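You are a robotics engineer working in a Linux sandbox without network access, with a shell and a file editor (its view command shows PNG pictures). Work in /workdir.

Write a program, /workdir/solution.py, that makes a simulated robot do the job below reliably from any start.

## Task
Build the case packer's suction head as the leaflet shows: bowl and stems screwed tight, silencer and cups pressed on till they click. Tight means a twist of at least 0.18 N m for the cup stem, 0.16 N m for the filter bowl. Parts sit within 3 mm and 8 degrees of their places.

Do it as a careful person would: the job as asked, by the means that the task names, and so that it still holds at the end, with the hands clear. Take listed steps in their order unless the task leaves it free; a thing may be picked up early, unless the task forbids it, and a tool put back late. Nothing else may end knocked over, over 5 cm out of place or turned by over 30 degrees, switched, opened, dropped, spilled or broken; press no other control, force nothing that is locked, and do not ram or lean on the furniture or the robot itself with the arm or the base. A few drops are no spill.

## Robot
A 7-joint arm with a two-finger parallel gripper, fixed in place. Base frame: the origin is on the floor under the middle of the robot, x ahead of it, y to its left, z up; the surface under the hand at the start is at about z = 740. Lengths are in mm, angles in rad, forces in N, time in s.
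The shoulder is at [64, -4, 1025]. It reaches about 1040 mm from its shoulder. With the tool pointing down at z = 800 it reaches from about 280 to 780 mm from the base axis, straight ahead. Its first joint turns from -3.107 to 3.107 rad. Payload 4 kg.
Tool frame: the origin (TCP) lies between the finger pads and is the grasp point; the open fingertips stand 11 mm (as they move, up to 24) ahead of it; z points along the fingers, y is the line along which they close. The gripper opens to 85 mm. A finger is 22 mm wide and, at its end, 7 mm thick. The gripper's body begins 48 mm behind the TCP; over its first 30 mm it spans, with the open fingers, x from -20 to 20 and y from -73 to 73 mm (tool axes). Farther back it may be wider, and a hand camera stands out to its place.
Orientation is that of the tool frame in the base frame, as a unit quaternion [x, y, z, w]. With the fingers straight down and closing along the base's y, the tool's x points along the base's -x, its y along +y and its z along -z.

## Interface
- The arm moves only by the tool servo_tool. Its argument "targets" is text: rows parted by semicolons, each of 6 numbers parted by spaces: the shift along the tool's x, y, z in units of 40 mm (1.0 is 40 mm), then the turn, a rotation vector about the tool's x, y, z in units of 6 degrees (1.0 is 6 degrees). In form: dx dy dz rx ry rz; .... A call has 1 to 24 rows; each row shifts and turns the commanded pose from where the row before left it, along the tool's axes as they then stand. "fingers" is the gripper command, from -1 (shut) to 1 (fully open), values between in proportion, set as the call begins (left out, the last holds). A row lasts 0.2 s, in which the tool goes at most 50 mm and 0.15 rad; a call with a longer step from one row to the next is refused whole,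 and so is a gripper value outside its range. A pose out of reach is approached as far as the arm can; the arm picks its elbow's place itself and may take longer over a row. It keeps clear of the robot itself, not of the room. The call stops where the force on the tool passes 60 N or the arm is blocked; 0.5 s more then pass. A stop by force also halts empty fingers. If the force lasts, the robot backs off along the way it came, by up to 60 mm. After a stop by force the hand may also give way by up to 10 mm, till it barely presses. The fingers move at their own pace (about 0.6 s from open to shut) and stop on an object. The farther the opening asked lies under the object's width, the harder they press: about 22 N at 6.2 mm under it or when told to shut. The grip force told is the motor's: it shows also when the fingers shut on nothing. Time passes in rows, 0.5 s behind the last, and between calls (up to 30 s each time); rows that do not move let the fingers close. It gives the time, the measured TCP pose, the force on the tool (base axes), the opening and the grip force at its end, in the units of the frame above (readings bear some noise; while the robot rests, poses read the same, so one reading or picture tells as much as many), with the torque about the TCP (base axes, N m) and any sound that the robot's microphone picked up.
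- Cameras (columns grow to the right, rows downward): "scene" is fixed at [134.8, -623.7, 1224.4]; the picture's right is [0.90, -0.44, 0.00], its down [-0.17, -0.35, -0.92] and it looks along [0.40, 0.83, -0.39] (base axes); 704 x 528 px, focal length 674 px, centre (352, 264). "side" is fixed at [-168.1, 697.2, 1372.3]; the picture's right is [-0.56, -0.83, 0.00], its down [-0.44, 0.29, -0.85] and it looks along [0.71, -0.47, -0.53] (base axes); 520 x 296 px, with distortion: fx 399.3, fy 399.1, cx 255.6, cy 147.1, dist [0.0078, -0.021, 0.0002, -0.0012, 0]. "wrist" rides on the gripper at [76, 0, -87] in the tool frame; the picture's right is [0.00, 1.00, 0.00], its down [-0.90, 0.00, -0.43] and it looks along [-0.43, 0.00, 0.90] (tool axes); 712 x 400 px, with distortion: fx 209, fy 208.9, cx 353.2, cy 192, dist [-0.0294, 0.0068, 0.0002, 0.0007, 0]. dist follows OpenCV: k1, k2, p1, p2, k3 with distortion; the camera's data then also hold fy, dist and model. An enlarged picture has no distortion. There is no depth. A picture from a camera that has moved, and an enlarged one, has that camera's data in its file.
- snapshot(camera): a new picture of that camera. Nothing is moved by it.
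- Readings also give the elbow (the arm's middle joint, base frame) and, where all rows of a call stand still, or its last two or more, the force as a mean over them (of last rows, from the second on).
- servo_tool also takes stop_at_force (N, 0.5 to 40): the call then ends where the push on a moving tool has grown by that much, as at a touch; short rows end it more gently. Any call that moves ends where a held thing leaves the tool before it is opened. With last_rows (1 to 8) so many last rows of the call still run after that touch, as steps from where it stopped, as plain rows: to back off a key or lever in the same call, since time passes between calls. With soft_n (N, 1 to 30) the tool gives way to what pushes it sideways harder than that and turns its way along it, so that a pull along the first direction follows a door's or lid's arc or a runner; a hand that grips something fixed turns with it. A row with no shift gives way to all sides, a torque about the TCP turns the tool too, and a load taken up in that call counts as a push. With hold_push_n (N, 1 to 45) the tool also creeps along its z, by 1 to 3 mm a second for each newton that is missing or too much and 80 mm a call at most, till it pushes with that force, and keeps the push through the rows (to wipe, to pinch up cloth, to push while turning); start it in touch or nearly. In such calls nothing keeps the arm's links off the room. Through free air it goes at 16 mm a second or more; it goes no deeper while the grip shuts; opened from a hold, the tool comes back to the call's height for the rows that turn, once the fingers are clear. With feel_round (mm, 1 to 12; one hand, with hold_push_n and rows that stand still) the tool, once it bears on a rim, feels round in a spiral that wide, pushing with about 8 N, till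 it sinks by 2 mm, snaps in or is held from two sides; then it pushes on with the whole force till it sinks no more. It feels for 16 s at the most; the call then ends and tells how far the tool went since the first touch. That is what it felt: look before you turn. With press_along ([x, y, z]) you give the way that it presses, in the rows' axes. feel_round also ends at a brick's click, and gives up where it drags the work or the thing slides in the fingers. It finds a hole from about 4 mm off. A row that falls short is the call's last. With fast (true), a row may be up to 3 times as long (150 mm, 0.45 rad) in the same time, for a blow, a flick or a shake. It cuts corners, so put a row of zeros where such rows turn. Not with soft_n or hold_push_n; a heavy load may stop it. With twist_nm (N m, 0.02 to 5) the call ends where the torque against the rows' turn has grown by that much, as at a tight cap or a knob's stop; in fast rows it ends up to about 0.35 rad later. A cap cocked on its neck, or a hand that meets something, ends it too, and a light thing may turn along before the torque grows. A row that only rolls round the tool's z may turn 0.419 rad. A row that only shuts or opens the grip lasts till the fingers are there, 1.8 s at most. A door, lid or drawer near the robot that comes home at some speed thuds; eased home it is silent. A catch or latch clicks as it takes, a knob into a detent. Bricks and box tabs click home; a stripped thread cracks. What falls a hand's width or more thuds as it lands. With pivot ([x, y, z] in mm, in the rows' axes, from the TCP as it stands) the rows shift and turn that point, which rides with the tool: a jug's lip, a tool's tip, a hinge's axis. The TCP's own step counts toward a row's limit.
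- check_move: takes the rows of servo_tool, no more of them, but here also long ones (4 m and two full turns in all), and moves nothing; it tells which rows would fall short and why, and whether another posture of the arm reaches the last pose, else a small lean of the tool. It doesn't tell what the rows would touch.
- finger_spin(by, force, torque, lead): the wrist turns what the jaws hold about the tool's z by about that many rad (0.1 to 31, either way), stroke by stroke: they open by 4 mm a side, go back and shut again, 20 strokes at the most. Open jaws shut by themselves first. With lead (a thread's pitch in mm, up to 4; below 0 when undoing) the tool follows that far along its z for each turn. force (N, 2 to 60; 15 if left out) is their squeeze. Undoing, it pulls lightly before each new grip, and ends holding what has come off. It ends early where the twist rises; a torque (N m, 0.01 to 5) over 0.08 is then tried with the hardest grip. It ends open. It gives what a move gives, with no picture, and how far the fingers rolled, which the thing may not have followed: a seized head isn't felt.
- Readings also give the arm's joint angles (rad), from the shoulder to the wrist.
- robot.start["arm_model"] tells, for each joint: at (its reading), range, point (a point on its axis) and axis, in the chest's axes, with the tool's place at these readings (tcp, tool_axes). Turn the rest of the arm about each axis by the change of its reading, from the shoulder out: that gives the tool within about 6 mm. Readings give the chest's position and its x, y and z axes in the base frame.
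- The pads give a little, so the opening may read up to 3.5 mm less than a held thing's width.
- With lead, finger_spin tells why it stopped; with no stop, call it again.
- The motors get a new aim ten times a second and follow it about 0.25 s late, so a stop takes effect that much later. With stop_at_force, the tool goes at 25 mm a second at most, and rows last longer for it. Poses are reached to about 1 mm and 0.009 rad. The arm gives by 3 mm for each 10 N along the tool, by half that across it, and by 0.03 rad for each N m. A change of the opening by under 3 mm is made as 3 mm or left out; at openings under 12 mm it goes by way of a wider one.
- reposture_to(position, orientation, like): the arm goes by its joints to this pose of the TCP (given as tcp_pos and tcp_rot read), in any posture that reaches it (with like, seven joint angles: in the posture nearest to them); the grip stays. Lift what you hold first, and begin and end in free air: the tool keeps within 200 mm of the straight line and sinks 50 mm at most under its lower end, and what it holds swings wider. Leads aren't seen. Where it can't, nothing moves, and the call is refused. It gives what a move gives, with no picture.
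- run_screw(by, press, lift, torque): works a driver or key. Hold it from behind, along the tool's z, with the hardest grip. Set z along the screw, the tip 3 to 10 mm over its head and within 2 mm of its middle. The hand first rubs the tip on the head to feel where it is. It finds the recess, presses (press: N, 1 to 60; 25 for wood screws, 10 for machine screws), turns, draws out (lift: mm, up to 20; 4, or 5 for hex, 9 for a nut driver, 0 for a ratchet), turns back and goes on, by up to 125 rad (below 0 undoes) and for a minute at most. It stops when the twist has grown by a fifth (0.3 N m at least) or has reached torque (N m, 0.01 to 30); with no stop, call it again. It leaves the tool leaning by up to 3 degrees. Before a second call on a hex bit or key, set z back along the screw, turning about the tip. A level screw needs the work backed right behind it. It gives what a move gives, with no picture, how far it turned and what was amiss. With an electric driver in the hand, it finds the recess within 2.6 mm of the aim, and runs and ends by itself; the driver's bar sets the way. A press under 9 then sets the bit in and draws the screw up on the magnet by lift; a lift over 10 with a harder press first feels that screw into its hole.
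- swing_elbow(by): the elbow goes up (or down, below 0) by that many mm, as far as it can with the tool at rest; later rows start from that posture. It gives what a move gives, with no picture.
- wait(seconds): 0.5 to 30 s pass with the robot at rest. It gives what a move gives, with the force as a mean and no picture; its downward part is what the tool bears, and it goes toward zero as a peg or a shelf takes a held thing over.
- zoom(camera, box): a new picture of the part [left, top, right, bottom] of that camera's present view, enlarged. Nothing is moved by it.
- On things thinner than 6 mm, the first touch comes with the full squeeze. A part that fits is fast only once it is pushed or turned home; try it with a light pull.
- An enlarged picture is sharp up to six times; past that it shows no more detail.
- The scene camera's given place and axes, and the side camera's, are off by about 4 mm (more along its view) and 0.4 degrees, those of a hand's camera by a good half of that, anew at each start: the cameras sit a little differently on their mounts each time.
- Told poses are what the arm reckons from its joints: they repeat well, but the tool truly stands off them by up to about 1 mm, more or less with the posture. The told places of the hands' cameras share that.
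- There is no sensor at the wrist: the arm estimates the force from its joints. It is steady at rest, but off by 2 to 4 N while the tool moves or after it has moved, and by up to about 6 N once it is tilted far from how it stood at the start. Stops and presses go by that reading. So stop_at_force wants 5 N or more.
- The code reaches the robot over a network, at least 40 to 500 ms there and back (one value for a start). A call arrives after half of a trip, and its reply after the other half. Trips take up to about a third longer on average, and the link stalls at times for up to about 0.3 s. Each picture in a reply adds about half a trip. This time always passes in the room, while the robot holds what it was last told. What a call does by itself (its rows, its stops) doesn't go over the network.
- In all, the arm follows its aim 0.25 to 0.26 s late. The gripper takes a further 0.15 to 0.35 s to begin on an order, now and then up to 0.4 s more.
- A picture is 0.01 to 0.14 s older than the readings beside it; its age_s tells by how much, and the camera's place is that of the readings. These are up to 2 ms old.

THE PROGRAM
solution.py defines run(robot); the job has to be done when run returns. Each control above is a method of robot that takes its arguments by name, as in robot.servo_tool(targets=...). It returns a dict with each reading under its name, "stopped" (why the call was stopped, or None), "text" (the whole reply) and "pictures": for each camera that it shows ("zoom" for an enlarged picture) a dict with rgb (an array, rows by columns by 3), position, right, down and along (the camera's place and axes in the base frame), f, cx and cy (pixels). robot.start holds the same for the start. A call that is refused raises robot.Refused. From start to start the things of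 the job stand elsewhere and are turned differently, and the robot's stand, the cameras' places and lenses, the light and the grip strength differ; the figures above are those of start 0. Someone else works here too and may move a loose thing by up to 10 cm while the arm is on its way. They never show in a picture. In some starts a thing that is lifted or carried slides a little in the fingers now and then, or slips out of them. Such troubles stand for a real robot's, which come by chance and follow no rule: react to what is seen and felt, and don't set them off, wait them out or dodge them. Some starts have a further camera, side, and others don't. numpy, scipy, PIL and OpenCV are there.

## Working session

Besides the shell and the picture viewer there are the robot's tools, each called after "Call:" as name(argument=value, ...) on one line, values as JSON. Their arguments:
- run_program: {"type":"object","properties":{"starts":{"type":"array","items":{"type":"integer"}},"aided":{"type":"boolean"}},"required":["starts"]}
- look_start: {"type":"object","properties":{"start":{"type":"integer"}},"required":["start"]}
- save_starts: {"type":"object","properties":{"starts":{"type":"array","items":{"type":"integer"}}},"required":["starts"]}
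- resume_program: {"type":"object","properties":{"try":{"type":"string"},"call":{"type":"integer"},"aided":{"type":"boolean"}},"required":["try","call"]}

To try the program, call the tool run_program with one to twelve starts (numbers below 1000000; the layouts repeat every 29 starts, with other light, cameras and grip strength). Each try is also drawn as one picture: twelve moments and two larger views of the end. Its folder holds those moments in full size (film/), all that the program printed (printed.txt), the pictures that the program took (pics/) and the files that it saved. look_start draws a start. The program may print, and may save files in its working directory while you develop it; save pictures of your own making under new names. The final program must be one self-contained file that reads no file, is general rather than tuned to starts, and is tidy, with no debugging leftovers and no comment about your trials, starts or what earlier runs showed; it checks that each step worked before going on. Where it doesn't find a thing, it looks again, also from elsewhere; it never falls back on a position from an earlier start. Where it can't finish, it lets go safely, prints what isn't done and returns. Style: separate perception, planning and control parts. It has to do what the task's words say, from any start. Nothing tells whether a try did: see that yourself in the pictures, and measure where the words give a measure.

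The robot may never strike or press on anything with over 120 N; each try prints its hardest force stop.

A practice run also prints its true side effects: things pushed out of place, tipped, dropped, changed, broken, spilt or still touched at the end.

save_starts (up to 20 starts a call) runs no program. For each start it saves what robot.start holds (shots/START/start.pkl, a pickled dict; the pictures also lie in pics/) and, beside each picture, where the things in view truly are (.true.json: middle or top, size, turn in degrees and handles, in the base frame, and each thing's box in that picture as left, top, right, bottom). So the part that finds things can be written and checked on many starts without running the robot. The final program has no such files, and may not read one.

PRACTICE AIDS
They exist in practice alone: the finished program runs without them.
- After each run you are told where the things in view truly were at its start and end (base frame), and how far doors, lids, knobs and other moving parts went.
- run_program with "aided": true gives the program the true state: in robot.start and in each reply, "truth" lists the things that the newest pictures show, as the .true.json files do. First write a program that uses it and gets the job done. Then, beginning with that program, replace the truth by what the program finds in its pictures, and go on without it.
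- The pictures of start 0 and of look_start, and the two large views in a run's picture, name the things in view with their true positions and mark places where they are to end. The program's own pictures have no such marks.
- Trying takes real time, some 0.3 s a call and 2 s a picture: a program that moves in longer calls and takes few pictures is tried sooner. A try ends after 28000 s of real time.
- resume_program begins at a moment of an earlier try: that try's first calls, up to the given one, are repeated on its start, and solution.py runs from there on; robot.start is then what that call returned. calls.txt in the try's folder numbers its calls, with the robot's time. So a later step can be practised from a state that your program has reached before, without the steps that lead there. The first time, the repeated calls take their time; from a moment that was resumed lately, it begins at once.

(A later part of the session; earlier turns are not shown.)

```bash
cd /workdir; cat dev/src/a_geom.py dev/src/b_model.py dev/src/c_view.py
```

```text
"""Builds the case packer's suction head: filter, bowl, silencer, rings, stems, strainers, cups.

Lengths are in mm, angles in rad, forces in N; positions are in the robot's base frame.
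"""
from copy import copy
from dataclasses import dataclass, replace
from functools import cached_property, lru_cache

import cv2
import numpy as np
from scipy.optimize import least_squares
from scipy.spatial.transform import Rotation

cv2.setNumThreads(1)
cv2.ipp.setUseIPP(False)

# ======================================================================================
# Geometry
# ======================================================================================

UP = np.array([0.0, 0.0, 1.0])
STILL = np.zeros(3)


def dot(a, b):
    return np.einsum("...i,...i->...", a, b)


def norm(v):
    return np.sqrt(dot(v, v))


def unit(v):
    return v / np.maximum(norm(v), 1e-12)[..., None]


def wrap(angle):
    return (angle + np.pi) % (2 * np.pi) - np.pi


def heading(yaw):
    return np.array([np.cos(yaw), np.sin(yaw), 0.0])


def rot(vector):
    return cv2.Rodrigues(np.asarray(vector, float))[0]


def rot_y(angle):
    return rot([0.0, angle, 0.0])


def rot_z(angle):
    return rot([0.0, 0.0, angle])


def across(axis):
    """Two unit vectors, as rows, at right angles to the axis and to each other."""
    x, y, z = axis
    yaw = np.arctan2(y, x)
    cos, sin = np.cos(yaw), np.sin(yaw)
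    return np.array([[sin, -cos, 0.0], [z * cos, z * sin, -np.hypot(x, y)]])


@lru_cache(maxsize=None)
def unit_circle(samples):
    turn = np.linspace(0, 2 * np.pi, samples, endpoint=False)
    return np.stack([np.cos(turn), np.sin(turn)], 1)


@dataclass(eq=False)
class Pose:
    """A tool pose whose fingers close along a level line.

    The camera stands opposite heading(yaw). With tilt > 0 the fingers lean toward
    heading(yaw) and the camera is on the low side.
    """
    p: np.ndarray
    yaw: float
    tilt: float = 0.0

    @cached_property
    def R(self):
        return rot_z(self.yaw) @ rot_y(np.pi - self.tilt)

    def shifted(self, by):
        return Pose(self.p + by, self.yaw, self.tilt)

    def at_height(self, z):
        return self.shifted((z - self.p[2]) * UP)

    def backed(self, distance):
        return self.shifted(-distance * self.R[:, 2])


# ======================================================================================
# What is known beforehand: the kit, the plate, the hand and the arm
# ======================================================================================

TABLE_Z = 740.0
PLATE_Z = 788.0
PLATE_HALF = np.array([111.6, 65.5])
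PLATE_THICK = 14.0
FOOT_HALF = np.array([135.0, 42.0])
STUDS = ((88.0, 43.0), (88.0, -43.0), (-88.0, 43.0), (-88.0, -43.0))
POST = (28.0, 0.0)
NIPPLE = (-36.0, 0.0)
LEAFLET_HALF_WIDTH = 210.0
LEAFLET_HEIGHT = 265.0
LEAFLET_LEAN = 0.48


@dataclass(frozen=True, eq=False)
class Kind:
    """A solid of revolution, standing as it is to be mounted."""
    name: str
    profile: tuple              # (height, radius) from foot to top
    colours: tuple              # (up to height, colour)
    rims: tuple = ()            # (height, radius) of other circles that show: bore mouths and seams
    count: int = 1
    reversible: bool = False    # both ends alike
    rolls_on: tuple = None      # heights of the two circles it lies on, if they differ
    soft: bool = False          # squashes in a grip

    @property
    def length(self):
        return self.profile[-1][0]

    @cached_property
    def radius(self):
        return max(r for _, r in self.profile)

    def radius_at(self, height):
        heights, radii = np.array(self.profile).T
        return np.interp(height, heights + 1e-6 * np.arange(len(heights)), radii, -9.0, -9.0)


ELEMENT = Kind("filter element", ((0, 11.6), (0.5, 12), (35.5, 12), (36, 11.6)), ((36, "pale"),),
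               rims=((1, 5.5), (35, 5.5)), reversible=True)
BOWL = Kind("filter bowl", ((0, 23.7), (14, 23.7), (14, 22.6), (45, 22.5), (50.2, 18.6)),
            ((14, "dark"), (50.2, "clear")), rims=((14, 19.7),))
SILENCER = Kind("silencer", ((0, 8.3), (0.7, 9), (36.6, 9), (38, 7.7)),
                ((14, "dark"), (32, "pale"), (38, "dark")), rims=((13.8, 9), (32.1, 9)))
RING = Kind("spacer ring", ((0, 11.5), (0.5, 12), (7.5, 12), (8, 11.5)), ((8, "red"),),
            rims=((0.6, 5.3), (7.4, 5.3)), count=4, reversible=True)
STEM = Kind("cup stem", ((0, 12.3), (0.7, 13), (15, 13), (16, 12), (16, 7.5), (31, 7.5), (32, 12.1), (36, 12.1),
                         (36, 9), (49.3, 9), (50, 8.3)), ((50, "brass"),),
            rims=((42.8, 9), (49.5, 6.4)), count=4, rolls_on=(15, 36))
STRAINER = Kind("dust strainer", ((0, 4.9), (1.3, 6), (17.7, 6), (19, 4.9)), ((19, "grey"),),
                count=4, reversible=True)
CUP = Kind("suction cup", ((0, 13), (12, 13), (20, 19), (25.7, 13.4), (38.2, 20), (39, 20)), ((39, "blue"),),
           count=4, rolls_on=(20, 39), soft=True)
KIT = (ELEMENT, BOWL, SILENCER, RING, STEM, STRAINER, CUP)

STUD = Kind("stud", ((0, 5), (17, 5), (18, 4)), ((18, "grey"),))
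COLLAR = Kind("collar", ((0, 18.2), (8, 18.2)), ((8, "grey"),), ((8, 14.7),))
PIN = Kind("post", ((0, 5), (19, 5), (20, 4)), ((20, "grey"),))
HEX_NIPPLE = Kind("nipple", ((0, 8), (5, 8), (5, 4), (19, 4), (20, 3)), ((20, "grey"),))


@dataclass(eq=False)
class Part:
    """A solid of revolution in the room; its axis points from foot to top."""
    kind: Kind
    middle: np.ndarray
    axis: np.ndarray

    @staticmethod
    def standing(kind, foot):
        return Part(kind, np.asarray(foot, float) + UP * kind.length / 2, UP)

    @staticmethod
    def lying(kind, xy, yaw, level):
        """The part on its side, its top toward heading(yaw)."""
        low, high = kind.rolls_on or (1e-3, kind.length - 1e-3)
        r_low, r_high = (kind.radius_at(np.array([h - 0.01, h + 0.01])).max() if kind.rolls_on
                         else kind.radius for h in (low, high))
        rise = np.arctan2(r_high - r_low, high - low)
        z = level + r_low * np.cos(rise) + (kind.length / 2 - low) * np.sin(rise)
        return Part(kind, np.array([xy[0], xy[1], z]), np.cos(rise) * heading(yaw) + np.sin(rise) * UP)

    @property
    def foot(self):
        return self.at(0.0)

    @property
    def top(self):
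        return self.at(self.kind.length)

    @property
    def yaw(self):
        return np.arctan2(self.axis[1], self.axis[0])

    @property
    def lies(self):
        return abs(self.axis[2]) < 0.7

    @property
    def upright(self):
        return self.axis[2] > 0.7

    @property
    def bottom(self):
        heights, radii = np.array(self.kind.profile).T
        return np.min(self.foot[2] + heights * self.axis[2] - radii * norm(self.axis[:2]))

    def at(self, height):
        return self.middle + (height - self.kind.length / 2) * self.axis

    def shifted(self, by):
        return Part(self.kind, self.middle + by, self.axis)

    def turned(self, vector):
        return Part(self.kind, self.middle, rot(vector) @ self.axis)

    def end_for_end(self):
        """The part at rest in the same place, the other way round."""
        if self.lies:
            return Part.lying(self.kind, self.middle, self.yaw + np.pi, self.bottom)
        return Part(self.kind, self.middle, -self.axis)

    def into(self, pose):
        """The part in the frame of the tool at that pose."""
        return Part(self.kind, pose.R.T @ (self.middle - pose.p), pose.R.T @ self.axis)

    def out_of(self, pose):
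        """The part, given in the tool's frame, in the room."""
        return Part(self.kind, pose.p + pose.R @ self.middle, pose.R @ self.axis)

    def local(self, points):
        """Height along the axis and distance from it."""
        offset = points - self.foot
        height = offset @ self.axis
        return height, np.sqrt(np.maximum(dot(offset, offset) - height ** 2, 0.0))

    def contains(self, points, skin=0.0):
        height, radius = self.local(points)
        return radius < np.minimum(self.kind.radius_at(height - skin), self.kind.radius_at(height + skin)) - skin

    def distance(self, points):
        """Signed distance to the cylinder that encloses the part."""
        height, radius = self.local(points)
        half = self.kind.length / 2
        return box_distance(np.stack([np.abs(height - half) - half, radius - self.kind.radius], -1))

    def circles(self, nodes, samples):
        """Points of the circles (height, radius), as [circle, sample, xyz]."""
        heights, radii = np.array(nodes, float).T[:, :, None, None]
        return self.foot + heights * self.axis + radii * (unit_circle(samples) @ across(self.axis))

    def bounds(self, margin):
        """Points that enclose the part with a margin."""
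        radius = self.kind.radius + margin
        return self.circles([(-margin / 2, radius), (self.kind.length + margin / 2, radius)], 8).reshape(-1, 3)


def box_distance(excess):
    """Signed distance to a box, from how far each coordinate lies beyond the half size."""
    return norm(np.maximum(excess, 0.0)) + np.minimum(np.maximum.reduce(np.moveaxis(excess, -1, 0).copy()), 0.0)


@dataclass(eq=False)
class Box:
    middle: np.ndarray
    R: np.ndarray
    half: np.ndarray

    @staticmethod
    def level(xy, yaw, half, low, high):
        return Box(np.array([xy[0], xy[1], (low + high) / 2]), rot_z(yaw), np.array([*half, (high - low) / 2]))

    def distance(self, points):
        return box_distance(np.abs((points - self.middle) @ self.R) - self.half)

    def corners(self, margin=0.0):
        signs = np.array([(x, y, z) for x in (-1, 1) for y in (-1, 1) for z in (-1, 1)])
        return self.middle + (signs * (self.half + margin)) @ self.R.T

    def out_of(self, pose):
        return Box(pose.p + pose.R @ self.middle, pose.R @ self.R, self.half)

    def surface(self, spacing):
        grids = [np.linspace(-h, h, int(np.ceil(2 * h / spacing)) + 1) for h in self.half]
        points = np.stack(np.meshgrid(*grids), -1).reshape(-1, 3)
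        return self.middle + points[(np.abs(points) > self.half - 1e-6).any(1)] @ self.R.T


@dataclass(eq=False)
class Plate:
    """The manifold plate; heading(yaw) points to the end that has the collar."""
    xy: np.ndarray
    yaw: float

    def point(self, xy, height=0.0):
        return np.array([*self.xy, PLATE_Z + height]) + rot_z(self.yaw) @ np.array([*xy, 0.0])

    def covers(self, point, margin=0.0):
        return (np.abs(rot_z(-self.yaw)[:2, :2] @ (point[:2] - self.xy)) < PLATE_HALF + margin).all()

    @cached_property
    def slab(self):
        return Box.level(self.xy, self.yaw, PLATE_HALF + 0.5, PLATE_Z - PLATE_THICK, PLATE_Z)

    @cached_property
    def boxes(self):
        return [self.slab, Box.level(self.xy, self.yaw, FOOT_HALF, TABLE_Z, TABLE_Z + 9),
                Box.level(self.xy, self.yaw, (85.0, FOOT_HALF[1]), TABLE_Z, PLATE_Z)]

    @cached_property
    def fittings(self):
        return [Part.standing(kind, self.point(xy)) for kind, xy in
                [(STUD, stud) for stud in STUDS] + [(COLLAR, POST), (PIN, POST), (HEX_NIPPLE, NIPPLE)]]


CAMERA_IN_TOOL = np.array([75.7, 0.0, -87.0])
PAD_HALF = 11.0
WIDE_OPEN = 85.0


def fingertip(opening):
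    """How far the fingertips stand ahead of the TCP."""
    return np.sqrt(57.15 ** 2 - (opening / 2 - 5.7) ** 2) - 32.7


def span_box(x, y, z):
    low, high = np.array([x, y, z], float).T
    return Box((low + high) / 2, np.eye(3), np.abs(high - low) / 2)


def link_box(start, end, half_width, radius):
    """The box round a link between two pins (y, z)."""
    start, end = np.array([0.0, *start]), np.array([0.0, *end])
    along, x = unit(end - start), heading(0.0)
    return Box((start + end) / 2, np.stack([x, np.cross(along, x), along], 1),
               np.array([half_width, radius, norm(end - start) / 2 + radius]))


def finger_boxes(opening):
    """The palm, the fingers and their links in the tool's frame."""
    tip, half = fingertip(opening), opening / 2
    boxes = [span_box((-19, 19), (-22, 22), (-96, -48)), span_box((-20, 20), (-43, 43), (-96, -66))]
    for side in (-1, 1):
        joint, knuckle = (side * (half + 7.5), tip - 44.5), (side * (half + 25.5), tip - 51)
        crank = (side * (55 + 7 * opening / WIDE_OPEN), -64 - 23 * opening / WIDE_OPEN)
        boxes += [span_box((-PAD_HALF, PAD_HALF), (side * half, side * (half + 7.5)), (tip - 38, tip)),
                  span_box((-7.5, 7.5), (side * half, side * (half + 13.5)), (tip - 42, tip - 5)),
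                  link_box(joint, knuckle, 13.5, 6.5), link_box(knuckle, crank, 13.5, 6.5),
                  link_box(joint, (side * 13.2, -77.5), 19.5, 6.5)]
    return boxes


BODY_BOXES = [span_box((-38, 38), (-40, 40), (-145, -96)),
              span_box((-62, -38), (-18, 18), (-124, -78)),
              span_box((38, 98), (-22, 22), (-130, -78)),
              span_box((38, 84), (-46, 46), (-180, -143)),
              span_box((-44, 44), (-44, 44), (-355, -145))]

SHOULDER = np.array([60.0, 0.0, 1024.6])
UPPER_ARM, FOREARM, WRIST_TO_TCP = 420.8, 314.4, 309.5
WRIST_RANGE = (262.0, 724.0)
WRIST_BEND_LIMIT = 1.93


# ======================================================================================
# Perception
# ======================================================================================


class View:
    """A picture of the wrist camera as a pinhole view, with the hand that stands in it."""

    def __init__(self, picture, pose, opening, mount=np.zeros(6)):
        self.K = np.array([[picture["f"], 0, picture["cx"]],
                           [0, picture.get("fy", picture["f"]), picture["cy"]], [0, 0, 1.0]])
        self.rgb = np.asarray(picture["rgb"], np.uint8)
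        self.valid = np.ones(self.rgb.shape[:2], bool)
        if picture.get("dist") is not None:
            self.rgb, covered = (cv2.undistort(image, self.K, np.array(picture["dist"], float))
                                 for image in (self.rgb, 255 * self.valid.view(np.uint8)))
            self.valid = covered == 255
        self.told = (np.array(picture["position"], float),
                     np.stack([picture[axis] for axis in ("right", "down", "along")], 1).astype(float))
        self.pose, self.opening = pose, opening
        self.size = np.array(self.rgb.shape[1::-1])
        self.tone = cv2.GaussianBlur(np.sqrt(self.rgb.astype(np.float32)), (0, 0), 0.8)
        self.remount(mount)

    def remount(self, mount):
        """Corrects the told camera by a shift (mm) and a turn (mrad) in its own axes."""
        origin, axes = self.told
        self.origin, self.axes = origin + axes @ mount[:3], axes @ rot(mount[3:] / 1000)

    def narrowed(self, factor):
        """The view in which a part looks as it does when the fingers squash it by that factor."""
        view = copy(self)
        view.K = self.K @ np.diag([factor, 1.0, 1.0])
        return view

    def project(self, points):
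        local = (points - self.origin) @ self.axes
        return local[..., :2] / np.maximum(local[..., 2:], 3.0) * self.K[[0, 1], [0, 1]] + self.K[:2, 2]

    def rays(self, pixels):
        flat = (np.asarray(pixels, float) - self.K[:2, 2]) / self.K[[0, 1], [0, 1]]
        return np.concatenate([flat, np.ones_like(flat[..., :1])], -1) @ self.axes.T

    def on_level(self, pixels, z):
        rays = self.rays(pixels)
        return self.origin + rays * (z - self.origin[2]) / np.minimum(rays[..., 2:], -1e-3)

    def scale(self, point):
        """Pixels per mm at that point."""
        return self.K[1, 1] / max((point - self.origin) @ self.axes[:, 2], 3.0)

    def inside(self, pixels, border=2):
        within = (pixels >= border) & (pixels < self.size - 1 - border)
        return within[..., 0] & within[..., 1]

    def fill(self, mask, points, value=1, corner=(0, 0)):
        """Paints the convex hull of the points."""
        pixels = np.clip(self.project(points) - corner, -2e4, 2e4).astype(np.float32)
        cv2.fillConvexPoly(mask, np.round(cv2.convexHull(pixels) * 16).astype(np.int32), value, cv2.LINE_8, 4)

    def hidden(self, things=(), margin=0.5):
        """Mask of what the hand and these boxes or parts cover."""
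        mask = np.zeros(self.size[::-1], np.uint8)
        for box in finger_boxes(self.opening):
            self.fill(mask, box.out_of(self.pose).corners(margin))
        for thing in things:
            if isinstance(thing, Box):
                self.fill(mask, thing.corners(margin))
            else:
                grown = [(h + margin * np.sign(h - 0.1), r + margin) for h, r in thing.kind.profile]
                circles = thing.circles(grown, 24)
                for pair in zip(circles, circles[1:]):
                    self.fill(mask, np.vstack(pair))
        return mask > 0

    def lookup(self, image, pixels, smooth=True):
        pixels = np.asarray(pixels, np.float32)
        flat = pixels.reshape(-1, pixels.shape[-2], 2)
        values = cv2.remap(image, flat, None, cv2.INTER_LINEAR if smooth else cv2.INTER_NEAREST,
                           borderMode=cv2.BORDER_REPLICATE)
        return values.reshape(pixels.shape[:-1] + image.shape[2:])
```

```bash
cd /workdir; cat dev/src/d_edges.py dev/src/e_detect.py
```

```text
def outline(part, view):
    """Points and tangents of the part's silhouette, creases and rims that face the camera."""
    kind = part.kind
    nodes = kind.profile + kind.rims
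    points = part.circles(nodes, 56).reshape(-1, 3)
    tangents = unit(np.cross(part.axis, points - part.middle))
    creases = sharp_nodes(kind)
    marked = np.repeat([node in creases or node in kind.rims for node in nodes], 56)
    eye_height, eye_radius = part.local(view.origin)
    open_to_view = np.repeat([node in kind.rims and node[1] < kind.radius_at(node[0]) - 1
                              and (eye_height > kind.length if node[0] > 3 else eye_height < 0) for node in nodes], 56)
    toward = unit(view.origin - part.at(eye_height))
    sideways = np.cross(part.axis, toward)
    limbs = []
    for (h0, r0), (h1, r1) in zip(kind.profile, kind.profile[1:]):
        slope = (r1 - r0) / max(h1 - h0, 1e-6)
        cosine = (r0 + slope * (eye_height - h0)) / max(eye_radius, 1e-6)
        if h1 - h0 > 2 and abs(cosine) < 1:
            for side in (-1, 1):
                radial = cosine * toward + side * np.sqrt(1 - cosine ** 2) * sideways
                limbs += [(part.at(h) + (r0 + slope * (h - h0)) * radial, unit(part.axis + slope * radial))
                          for h in np.arange(h0 + 0.8, h1 - 0.5, 1.3)]
    if limbs:
        limb_points, limb_tangents = np.array(limbs).transpose(1, 0, 2)
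        points, tangents = np.vstack([points, limb_points]), np.vstack([tangents, limb_tangents])
        marked, open_to_view = (np.pad(flags, (0, len(limbs))) for flags in (marked, open_to_view))
    steps = np.geomspace(0.6, 70, 40)[:, None]
    rays = unit(view.origin - points)[:, None]
    seen = ~part.contains(points[:, None] + steps * rays, 0.05).any(1) | open_to_view
    silhouette = ~part.contains(points[:, None] - steps * rays, 0.05).any(1)
    keep = seen & (silhouette | marked)
    return points[keep], tangents[keep], silhouette[keep]


def sharp_nodes(kind):
    """The profile's nodes at which the surface bends outward by much."""
    nodes = np.array([(0, 0), *kind.profile, (kind.length, 0)], float)
    direction = np.arctan2(*np.diff(nodes, axis=0).T)
    return [node for node, bend in zip(kind.profile, np.diff(direction)) if bend > 1.0]


class Edges:
    """Strength of a view's edges across given directions, from 0 to 1."""

    def __init__(self, view, blur=0.0):
        self.view = view
        tone = cv2.GaussianBlur(view.tone, (0, 0), blur) if blur > 0.3 else view.tone
        gx, gy = (cv2.Sobel(tone, cv2.CV_32F, *order) / 8 for order in ((1, 0), (0, 1)))
        self.tensor = np.dstack([dot(gx, gx), dot(gx, gy), dot(gy, gy)])
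        grain = np.sqrt(np.median(self.tensor[::3, ::3, 0] + self.tensor[::3, ::3, 2]))
        self.middling = 2 * grain + 0.12 / np.hypot(1.0, blur / 1.3)

    def gradient(self, pixels, normals):
        xx, xy, yy = np.moveaxis(self.view.lookup(self.tensor, pixels), -1, 0)
        nx, ny = np.moveaxis(normals, -1, 0)
        over = np.maximum(xx * nx * nx + 2 * xy * nx * ny + yy * ny * ny, 0.0)
        return np.maximum(np.sqrt(over) - np.sqrt(np.maximum(xx + yy - over, 0.0)), 0.0)

    def strength(self, pixels, normals):
        gradient = self.gradient(pixels, normals)
        return gradient / (gradient + self.middling)

    def nearest(self, pixels, normals, reach):
        """Offset along each normal of the best edge within reach, and its strength."""
        offsets = np.arange(-np.ceil(reach) - 1, np.ceil(reach) + 1.1, 0.5)
        profile = self.gradient(pixels[:, None] + offsets[:, None] * normals[:, None], normals[:, None])
        left, mid, right = profile[:, :-2], profile[:, 1:-1], profile[:, 2:]
        peaks = np.where((mid >= left) & (mid > right), mid / (mid + self.middling), 0.0)
        best = np.arange(len(pixels)), np.argmax(peaks * np.exp(-0.5 * (offsets[1:-1] / reach) ** 2), 1)
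        curvature = np.minimum(left[best] - 2 * mid[best] + right[best], -1e-6)
        return offsets[1:-1][best[1]] + 0.25 * np.clip((left[best] - right[best]) / curvature, -2, 2), peaks[best]


def image_normals(view, points, tangents):
    pixels = view.project(points)
    along = unit(view.project(points + 0.05 * tangents) - pixels)
    return pixels, np.stack([-along[:, 1], along[:, 0]], 1)


def in_sight(view, pixels, hidden):
    return view.inside(pixels, 4) & (view.lookup(hidden.view(np.uint8), pixels, False) == 0)


FAIR_MATCH, GOOD_MATCH, SURE_MATCH = 0.45, 0.55, 0.68


@dataclass
class Fit:
    part: Part
    match: float        # share of the outline in sight that lies on edges of the picture
    seen: float         # share of the outline that is in sight


def fit_part(view, part, freedoms, hidden):
    """Moves the part till its outline lies on the picture's edges.

    Each freedom is (shift, turn, span): the motion for one unit, which should move the outline by
    about a millimetre, and how many units are searched either way.
    """
    shifts, turns, spans = (np.array(column, float) for column in zip(*freedoms))
    scale = view.scale(part.middle)

    def moved(points, amounts):
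        return part.middle + amounts @ shifts + (points - part.middle) @ rot(amounts @ turns).T

    def visible():
        points, tangents, silhouette = outline(part, view)
        pixels, normals = image_normals(view, points, tangents)
        keep = in_sight(view, pixels, hidden)
        return points[keep], pixels[keep], normals[keep], np.where(silhouette, 1.0, 0.6)[keep], keep.mean()

    for step, reach in ((max(spans.max() / 9, 0.6), spans), (0.5, np.minimum(spans, 2.0))):
        points, pixels, normals, weights, seen = visible()
        if len(points) < 20:
            return Fit(part, 0.0, seen)
        thin = slice(None, None, len(points) // 120 + 1)
        motion = np.stack([view.project(moved(points[thin], one)) - pixels[thin] for one in np.eye(len(spans))])
        grid = np.stack(np.meshgrid(*[step * np.arange(-(r // step), r // step + 1) for r in reach]), -1)
        grid = grid.reshape(-1, len(spans))
        strength = Edges(view, 0.4 * step * scale).strength(
            pixels[thin] + np.tensordot(grid, motion, 1), normals[thin])
        score = strength @ weights[thin] / weights[thin].sum() - 0.03 * ((grid / spans) ** 2).sum(1)
        best = grid[np.argmax(score)]
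        part = part.shifted(best @ shifts).turned(best @ turns)
    edges = Edges(view)
    for reach in (0.7, 0.4, 0.3):
        points, pixels, normals, weights, seen = visible()
        if len(points) < 20:
            return Fit(part, 0.0, seen)
        offsets, strength = edges.nearest(pixels, normals, max(reach * scale, 1.5))
        motion = np.stack([((view.project(moved(points, 0.1 * one)) - pixels) * normals).sum(1) / 0.1
                           for one in np.eye(len(spans))], 1)
        trust = weights * strength ** 2 / scale
        best = least_squares(lambda x: np.r_[trust * (motion @ x - offsets), 0.15 * x], np.zeros(len(spans)),
                             loss="soft_l1", f_scale=0.08).x
        part = part.shifted(best @ shifts).turned(best @ turns)
    on_edge = (strength > 0.4) & (np.abs(motion @ best - offsets) < max(0.4 * scale, 1.2))
    return Fit(part, on_edge @ weights / weights.sum(), seen)


def fit_resting(view, part, span, hidden):
    """Refines the place of a part that rests on a level surface."""
    freedoms = [(heading(0.0), STILL, span), (heading(np.pi / 2), STILL, span)]
    if part.lies:
        freedoms.append((STILL, UP / 20, 0.8 * span))
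    return fit_part(view, part, freedoms, hidden)


def fit_held(view, part):
    """The part as it sits between the pads, and whether it has slid or swung.

    One view hardly tells a shift along the fingers from one across them, so a part that shows
    nearly where it is expected is taken to be as deep in the fingers as it was gripped.
    """
    x, y, z = view.pose.R.T
    hidden = view.hidden(margin=0.3)
    squash = min(view.opening / (2 * part.kind.radius - 0.7), 1.0) if part.kind.soft else 1.0
    view = view.narrowed(squash)
    steady = fit_part(view, part, [(x, STILL, 3.0), (y, STILL, 2.0)], hidden)
    shift = steady.part.middle - part.middle
    in_place = abs(shift @ x) < 1.5
    slid = fit_part(view, part, [(-UP, STILL, 12.0), (STILL, y / 20, 8.0), (y, STILL, 2.0)], hidden)
    if not in_place or steady.match < max(slid.match - 0.1, GOOD_MATCH):
        swung = fit_part(view, part, [(x, STILL, 9.0), (z, STILL, 9.0), (STILL, y / 20, 12.0), (y, STILL, 0.4)], hidden)
        other = swung if swung.match > slid.match + 0.1 else slid
        differs = norm(other.part.middle - steady.part.middle) > 2.2 or other.part.axis @ part.axis < np.cos(0.07)
        if not in_place or steady.match < FAIR_MATCH or (differs and other.match > steady.match + 0.1):
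            return (other.part if other.match > SURE_MATCH else part), True
    return steady.part.shifted((squash - 1) * ((steady.part.middle - view.pose.p) @ y) * y), False


def fit_on_site(view, part, rise, hidden):
    """Finds how high a part stands that can be up to `rise` over its place."""
    x, y, _ = view.pose.R.T
    fit = fit_part(view, part.shifted(rise / 2 * UP), [(UP, STILL, rise / 2 + 3), (y, STILL, 3.0)], hidden)
    if part.kind.radius < STEM.radius or part.kind is CUP:
        return fit
    return fit_part(view, fit.part, [(axis, STILL, 3.0) for axis in (x, y, UP)], hidden)


def band_contrast(view, part, hidden):
    """How much brighter the part is where it should be pale than where it would be if it were reversed."""
    def brightness(heights):
        middles = part.foot + np.array(heights)[:, None] * part.axis
        toward = view.origin - middles
        pixels = view.project(middles + part.kind.radius * unit(toward - np.outer(toward @ part.axis, part.axis)))
        seen = in_sight(view, pixels, hidden)
        return view.lookup(view.tone, pixels)[seen].mean() if seen.any() else np.nan

    heights = np.arange(1.0, part.kind.length - 1)
    limits, colours = zip(*part.kind.colours)
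    shades = np.array(colours)[np.searchsorted(limits, heights)]
    mirrored = np.array(colours)[np.searchsorted(limits, part.kind.length - heights)]
    telling = heights[(shades == "pale") & (mirrored == "dark")][1:-1]
    return np.nan_to_num(brightness(telling) - brightness(part.kind.length - telling)) if len(telling) else 0.0


def find_resting(view, part, hidden):
    """The resting part as a close view shows it, maybe resting otherwise than thought; None if it is not there."""
    def either_way(guess, span):
        fit = fit_resting(view, guess, span, hidden)
        if guess.kind.reversible:
            return fit
        other = fit_resting(view, fit.part.end_for_end(), 4.0, hidden)
        lead = other.match - fit.match - 0.1 * np.clip(band_contrast(view, fit.part, hidden), -3, 3)
        return other if lead > 0.1 else fit

    fit = either_way(part, 7.0)
    if fit.match < SURE_MATCH:
        other = either_way(scan(view, part.kind, [np.r_[part.middle[:2], part.bottom]], 12.0, hidden)[0], 4.0)
        fit = other if other.match > max(fit.match + 0.1, SURE_MATCH) else fit
    enough = FAIR_MATCH if norm(fit.part.middle - part.middle) < 3.0 and part.kind is BOWL else GOOD_MATCH
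    return fit.part if fit.match > enough and fit.seen > 0.4 else None


def ramp(value, low, high):
    return np.clip((value - low) / (high - low), 0.0, 1.0)


def local_median(image, gain, window):
    coded = np.clip(image * gain + 128.5, 0, 255).astype(np.uint8)
    return (cv2.medianBlur(coded, window).astype(np.float32) - 128) / gain


class Colours:
    """How much each pixel looks like the table or like one of the kit's colours, from 0 to 1."""

    def __init__(self, view):
        r, g, b = cv2.split(np.log(cv2.GaussianBlur(view.rgb.astype(np.float32), (0, 0), 0.7) + 4))
        warm, cool, light = r - (g + b) / 2, b - g, g
        hand, fingers = view.hidden(margin=2.5) | ~view.valid, view.hidden(margin=-3.0) & view.valid
        neutral = np.median(warm[fingers]), np.median(cool[fingers])
        tinted = ~hand & (warm < neutral[0] - 0.14) & (np.abs(cool - neutral[1]) < 0.22)
        warm, cool, light = (x - np.median(x[tinted] if tinted.any() else x) for x in (warm, cool, light))
        plain = (np.abs(warm) < 0.27) & (np.abs(cool) < 0.14) & ~hand
        self.table = (1 - ramp(warm, 0.12, 0.2)) * plain
        window = min(2 * int(45 * view.scale(view.on_level(view.size / 2, TABLE_Z))) + 1, 151)
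        warm, cool, light = (x - local_median(x * plain, gain, window)
                             for x, gain in ((warm, 200), (cool, 200), (light, 70)))
        red = ramp(warm, 0.55, 0.85) * ramp(cool, -0.5, -0.3)
        brass = ramp(-cool, 0.25, 0.42) * (1 - red)
        blue = ramp(cool, 0.15, 0.3) * ramp(-warm, 0.05, 0.25)
        uncoloured = 1 - np.maximum.reduce([red, brass, blue])
        grey = ramp(warm, 0.08, 0.2) * uncoloured
        self.share = {
            "red": red, "brass": brass, "blue": blue, "grey": grey,
            "pale": grey * ramp(light, -0.5, -0.1),
            "dark": np.maximum(ramp(-light, 0.8, 1.2), grey * ramp(-light, 0.2, 0.6)) * uncoloured,
            "clear": ramp(warm, 0.05, 0.13) * (1 - ramp(warm, 0.35, 0.55)) * (1 - 0.4 * ramp(light, 0.2, 0.5)) * uncoloured}
        self.something = np.maximum.reduce(list(self.share.values()))
        self.hand = hand


@dataclass
class Sighting:
    part: Part
    quality: float      # mean evidence over the part's silhouette, up to 1
    gain: float         # summed evidence
    patch: np.ndarray   # the silhouette
    window: tuple       # where the patch lies in the padded picture


FAMILIES = (("red", (RING,)), ("brass", (STEM,)), ("blue", (CUP,)),
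            ("something", (BOWL, ELEMENT, SILENCER, STRAINER)))
PADDING = 100


@lru_cache(maxsize=None)
def templates(kind):
    """The ways a part can rest at level 0: the part, how much its evidence counts, its colour bands."""
    standing = Part.standing(kind, np.zeros(3))
    usually_lies = kind in (STEM, SILENCER)
    poses = [(standing, 0.92 if usually_lies else 1.0)]
    if not kind.reversible:
        poses.append((Part(kind, standing.middle, -UP), 0.85))
    poses += [(Part.lying(kind, (0.0, 0.0), yaw, 0.0), 1.0 if usually_lies else 0.85)
              for yaw in np.arange(0, np.pi if kind.reversible else 2 * np.pi, np.pi / 9)]
    limits = [top for top, _ in kind.colours]
    nodes = sorted(list(kind.profile) + [(h, float(kind.radius_at(h))) for h in limits[:-1]
                                         if h not in dict(kind.profile)], key=lambda node: node[0])
    slices = [(i, 1 + int(np.searchsorted(limits, (nodes[i][0] + nodes[i + 1][0]) / 2)))
              for i in range(len(nodes) - 1) if nodes[i + 1][0] > nodes[i][0]]
    return [(part, weight, part.circles(nodes, 14) - part.middle, slices) for part, weight in poses]


def best_sighting(view, evidence, kinds, blob):
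    """The part and pose that explain most of what is left of a blob."""
    left, top, width, height = blob
    centre = np.array([left + width // 2, top + height // 2])
    ray, best = view.rays(centre), None
    for kind in kinds:
        for rest, weight, circles, slices in templates(kind):
            z = TABLE_Z + rest.middle[2]
            pixels = view.project(view.origin + ray * (z - view.origin[2]) / ray[2] + circles) - centre
            reach = int(np.abs(pixels).max()) + 5
            if reach > PADDING:
                continue
            pixels = ((pixels + reach) * 16).astype(np.int32)
            patch = np.zeros((2 * reach + 1,) * 2, np.uint8)
            for i, band in slices if rest.axis @ ray < 0 else slices[::-1]:
                cv2.fillConvexPoly(patch, cv2.convexHull(pixels[i:i + 2].reshape(-1, 2)), band, cv2.LINE_8, 4)
            row, column = top - reach + PADDING, left - reach + PADDING
            window = np.s_[row:row + height + 2 * reach, column:column + width + 2 * reach]
            gain = sum(cv2.matchTemplate(evidence[colour][window], (patch == i + 1).astype(np.float32), cv2.TM_CCORR)
                       for i, (_, colour) in enumerate(kind.colours))
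            _, peak, _, (du, dv) = cv2.minMaxLoc(gain)
            if best is None or peak * weight > best.gain:
                best = Sighting(replace(rest, middle=view.on_level((left + du, top + dv), z)),
                                peak / np.count_nonzero(patch), peak * weight, patch > 0,
                                np.s_[row + dv:row + dv + len(patch), column + du:column + du + len(patch)])
    return best


def detect(view, colours, hidden):
    """The parts that a wide view shows at rest on the table, outside the hidden pixels."""
    def padded(image, value):
        return np.pad(image.astype(np.float32), PADDING, constant_values=value)

    blind, unexplained = padded(hidden, 1.0), padded(np.where(hidden, 0.0, colours.something), 0.0)
    evidence = {name: padded(np.where(hidden, -0.1, 1.3 * share + 0.7 * colours.something - 1), -0.1)
                for name, share in colours.share.items()}
    left_over, found = unexplained[PADDING:-PADDING, PADDING:-PADDING], []
    for family, kinds in FAMILIES:
        share = colours.share.get(family, colours.something)
        _, labels, stats, _ = cv2.connectedComponentsWithStats((np.minimum(share, left_over) > 0.5).astype(np.uint8))
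        for label, (left, top, width, height, _) in enumerate(stats[1:], 1):
            spot = view.on_level((left + width / 2, top + height / 2), TABLE_Z)
            box = np.s_[top:top + height, left:left + width]
            for _ in range(4 if well_seen(view, spot) else 0):
                area = np.count_nonzero((labels[box] == label) & (left_over[box] > 0.5)) / view.scale(spot) ** 2
                likely = [kind for kind in kinds if 1.2 * kind.radius ** 2 < area < 14000]
                sighting = best_sighting(view, evidence, likely, (left, top, width, height))
                if sighting is None or sighting.quality < 0.25:
                    break
                near, around = (cv2.dilate(sighting.patch.view(np.uint8), np.ones((size, size), np.uint8)) > 0
                                for size in (5, 9))
                stands_out = family != "something" or unexplained[sighting.window][around & ~near].mean() < 0.4
                if stands_out and blind[sighting.window][sighting.patch].mean() < 0.3:
                    found.append(sighting)
                unexplained[sighting.window][near] = 0.0
                for image in evidence.values():
                    image[sighting.window][near] = np.minimum(image[sighting.window][near], -0.1)
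    return found


def well_seen(view, point):
    """Whether the point is near and steep enough under the camera to tell parts by."""
    offset = point - view.origin
    return norm(offset[:2]) < min(-1.25 * offset[2], 430.0)


def merge_sightings(per_view, min_share=0.45):
    """The parts that most of the views that had their place in sight agree on."""
    pool = sorted(((s, view) for view, _, found in per_view for s in found), key=lambda e: -worth(*e))
    parts = []
    while pool:
        anchor = pool[0][0].part
        near = [norm((s.part.middle - anchor.middle)[:2]) < max(anchor.kind.radius, 14) for s, _ in pool]
        group = [entry for entry, close in zip(pool, near) if close]
        pool = [entry for entry, close in zip(pool, near) if not close]
        alike = max(([e for e in group if same_rest(e[0].part, s.part)] for s, _ in group),
                    key=lambda entries: sum(worth(*e) for e in entries))
        part = replace(alike[0][0].part, middle=np.average([s.part.middle for s, _ in alike], 0,
                                                           [worth(*e) ** 2 for e in alike]))
        saw = {id(view) for _, view in group}
        missed = sum(id(view) not in saw and shows(view, hidden, part) for view, hidden, _ in per_view)
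        if len(saw) >= min_share * (len(saw) + missed):
            parts.append((sum(worth(*e) for e in alike), part))
    return [part for _, part in sorted(parts, key=lambda entry: -entry[0])]


def worth(sighting, view):
    return sighting.quality * 400.0 / norm(sighting.part.middle - view.origin)


def same_rest(a, b):
    along = a.axis @ b.axis
    return a.kind is b.kind and (abs(along) if a.kind.reversible else along) > 0.8


def shows(view, hidden, part):
    """Whether the whole part would be in plain sight."""
    return well_seen(view, part.middle) and in_sight(view, view.project(part.bounds(0.0)), hidden).all()


def loose_parts(looks, room):
    """The loose parts: as the views show them, and as they were known where the views don't."""
    per_view = []
    for view, colours in looks:
        hidden = colours.hand | view.hidden(room.fixed, 3.5)
        per_view.append((view, hidden, [s for s in detect(view, colours, hidden) if room.on_table(s.part.middle, 10)]))
    found = merge_sightings(per_view)
    return found + [part for part in room.loose
                    if not any(shows(view, hidden, part) for view, hidden, _ in per_view)
                    and all(norm(part.middle - new.middle) > 20 for new in found)]


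def find_on_plate(views, room, kind):
    """A part of that kind that rests on the plate, told by its outline alone; or None."""
    masks = [view.hidden(room.plate.fittings + room.mounted, 1.0) for view in views]
    spots = [room.plate.point((x, y)) for x in np.arange(-100, 101, 20) for y in np.arange(-50, 51, 20)]
    guesses = [guess for view, hidden in zip(views, masks) for guess in scan(view, kind, spots, 10.0, hidden)[:6]]
    best, best_match = None, 0.7
    for guess in guesses:
        fits = [fit_resting(view, guess, 4.0, hidden) for view, hidden in zip(views, masks)]
        fits = [fit for fit in fits if fit.seen > 0.4]
        part = replace(fits[0].part, middle=np.mean([fit.part.middle for fit in fits], 0)) if fits else guess
        match = sum(fit.match * fit.seen for fit in fits) / max(sum(fit.seen for fit in fits), 1.0)
        if match > best_match and max(norm(fit.part.middle - part.middle) for fit in fits) < 3.0:
            best, best_match = part, match
    return best


def scan(view, kind, spots, span, hidden):
    """The part's best pose round each spot that it could rest on, the best first."""
    edges, results = Edges(view, 0.8 * view.scale(spots[0])), []
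    steps = np.arange(-span, span, 2.0)
    shifts = np.stack([*np.meshgrid(steps, steps), np.zeros((len(steps),) * 2)], -1).reshape(-1, 3)
    for spot in spots:
        options = []
        for rest, *_ in templates(kind):
            part = rest.shifted(spot)
            points, tangents, _ = (column[::3] for column in outline(part, view))
            pixels, normals = view.project(points + shifts[:, None]), image_normals(view, points, tangents)[1]
            score = np.where(in_sight(view, pixels, hidden), edges.strength(pixels, normals), 0.1).mean(1)
            options.append((score.max(), part.shifted(shifts[np.argmax(score)])))
        results.append(max(options, key=lambda option: option[0]))
    return [part for _, part in sorted(results, key=lambda result: -result[0])]
```

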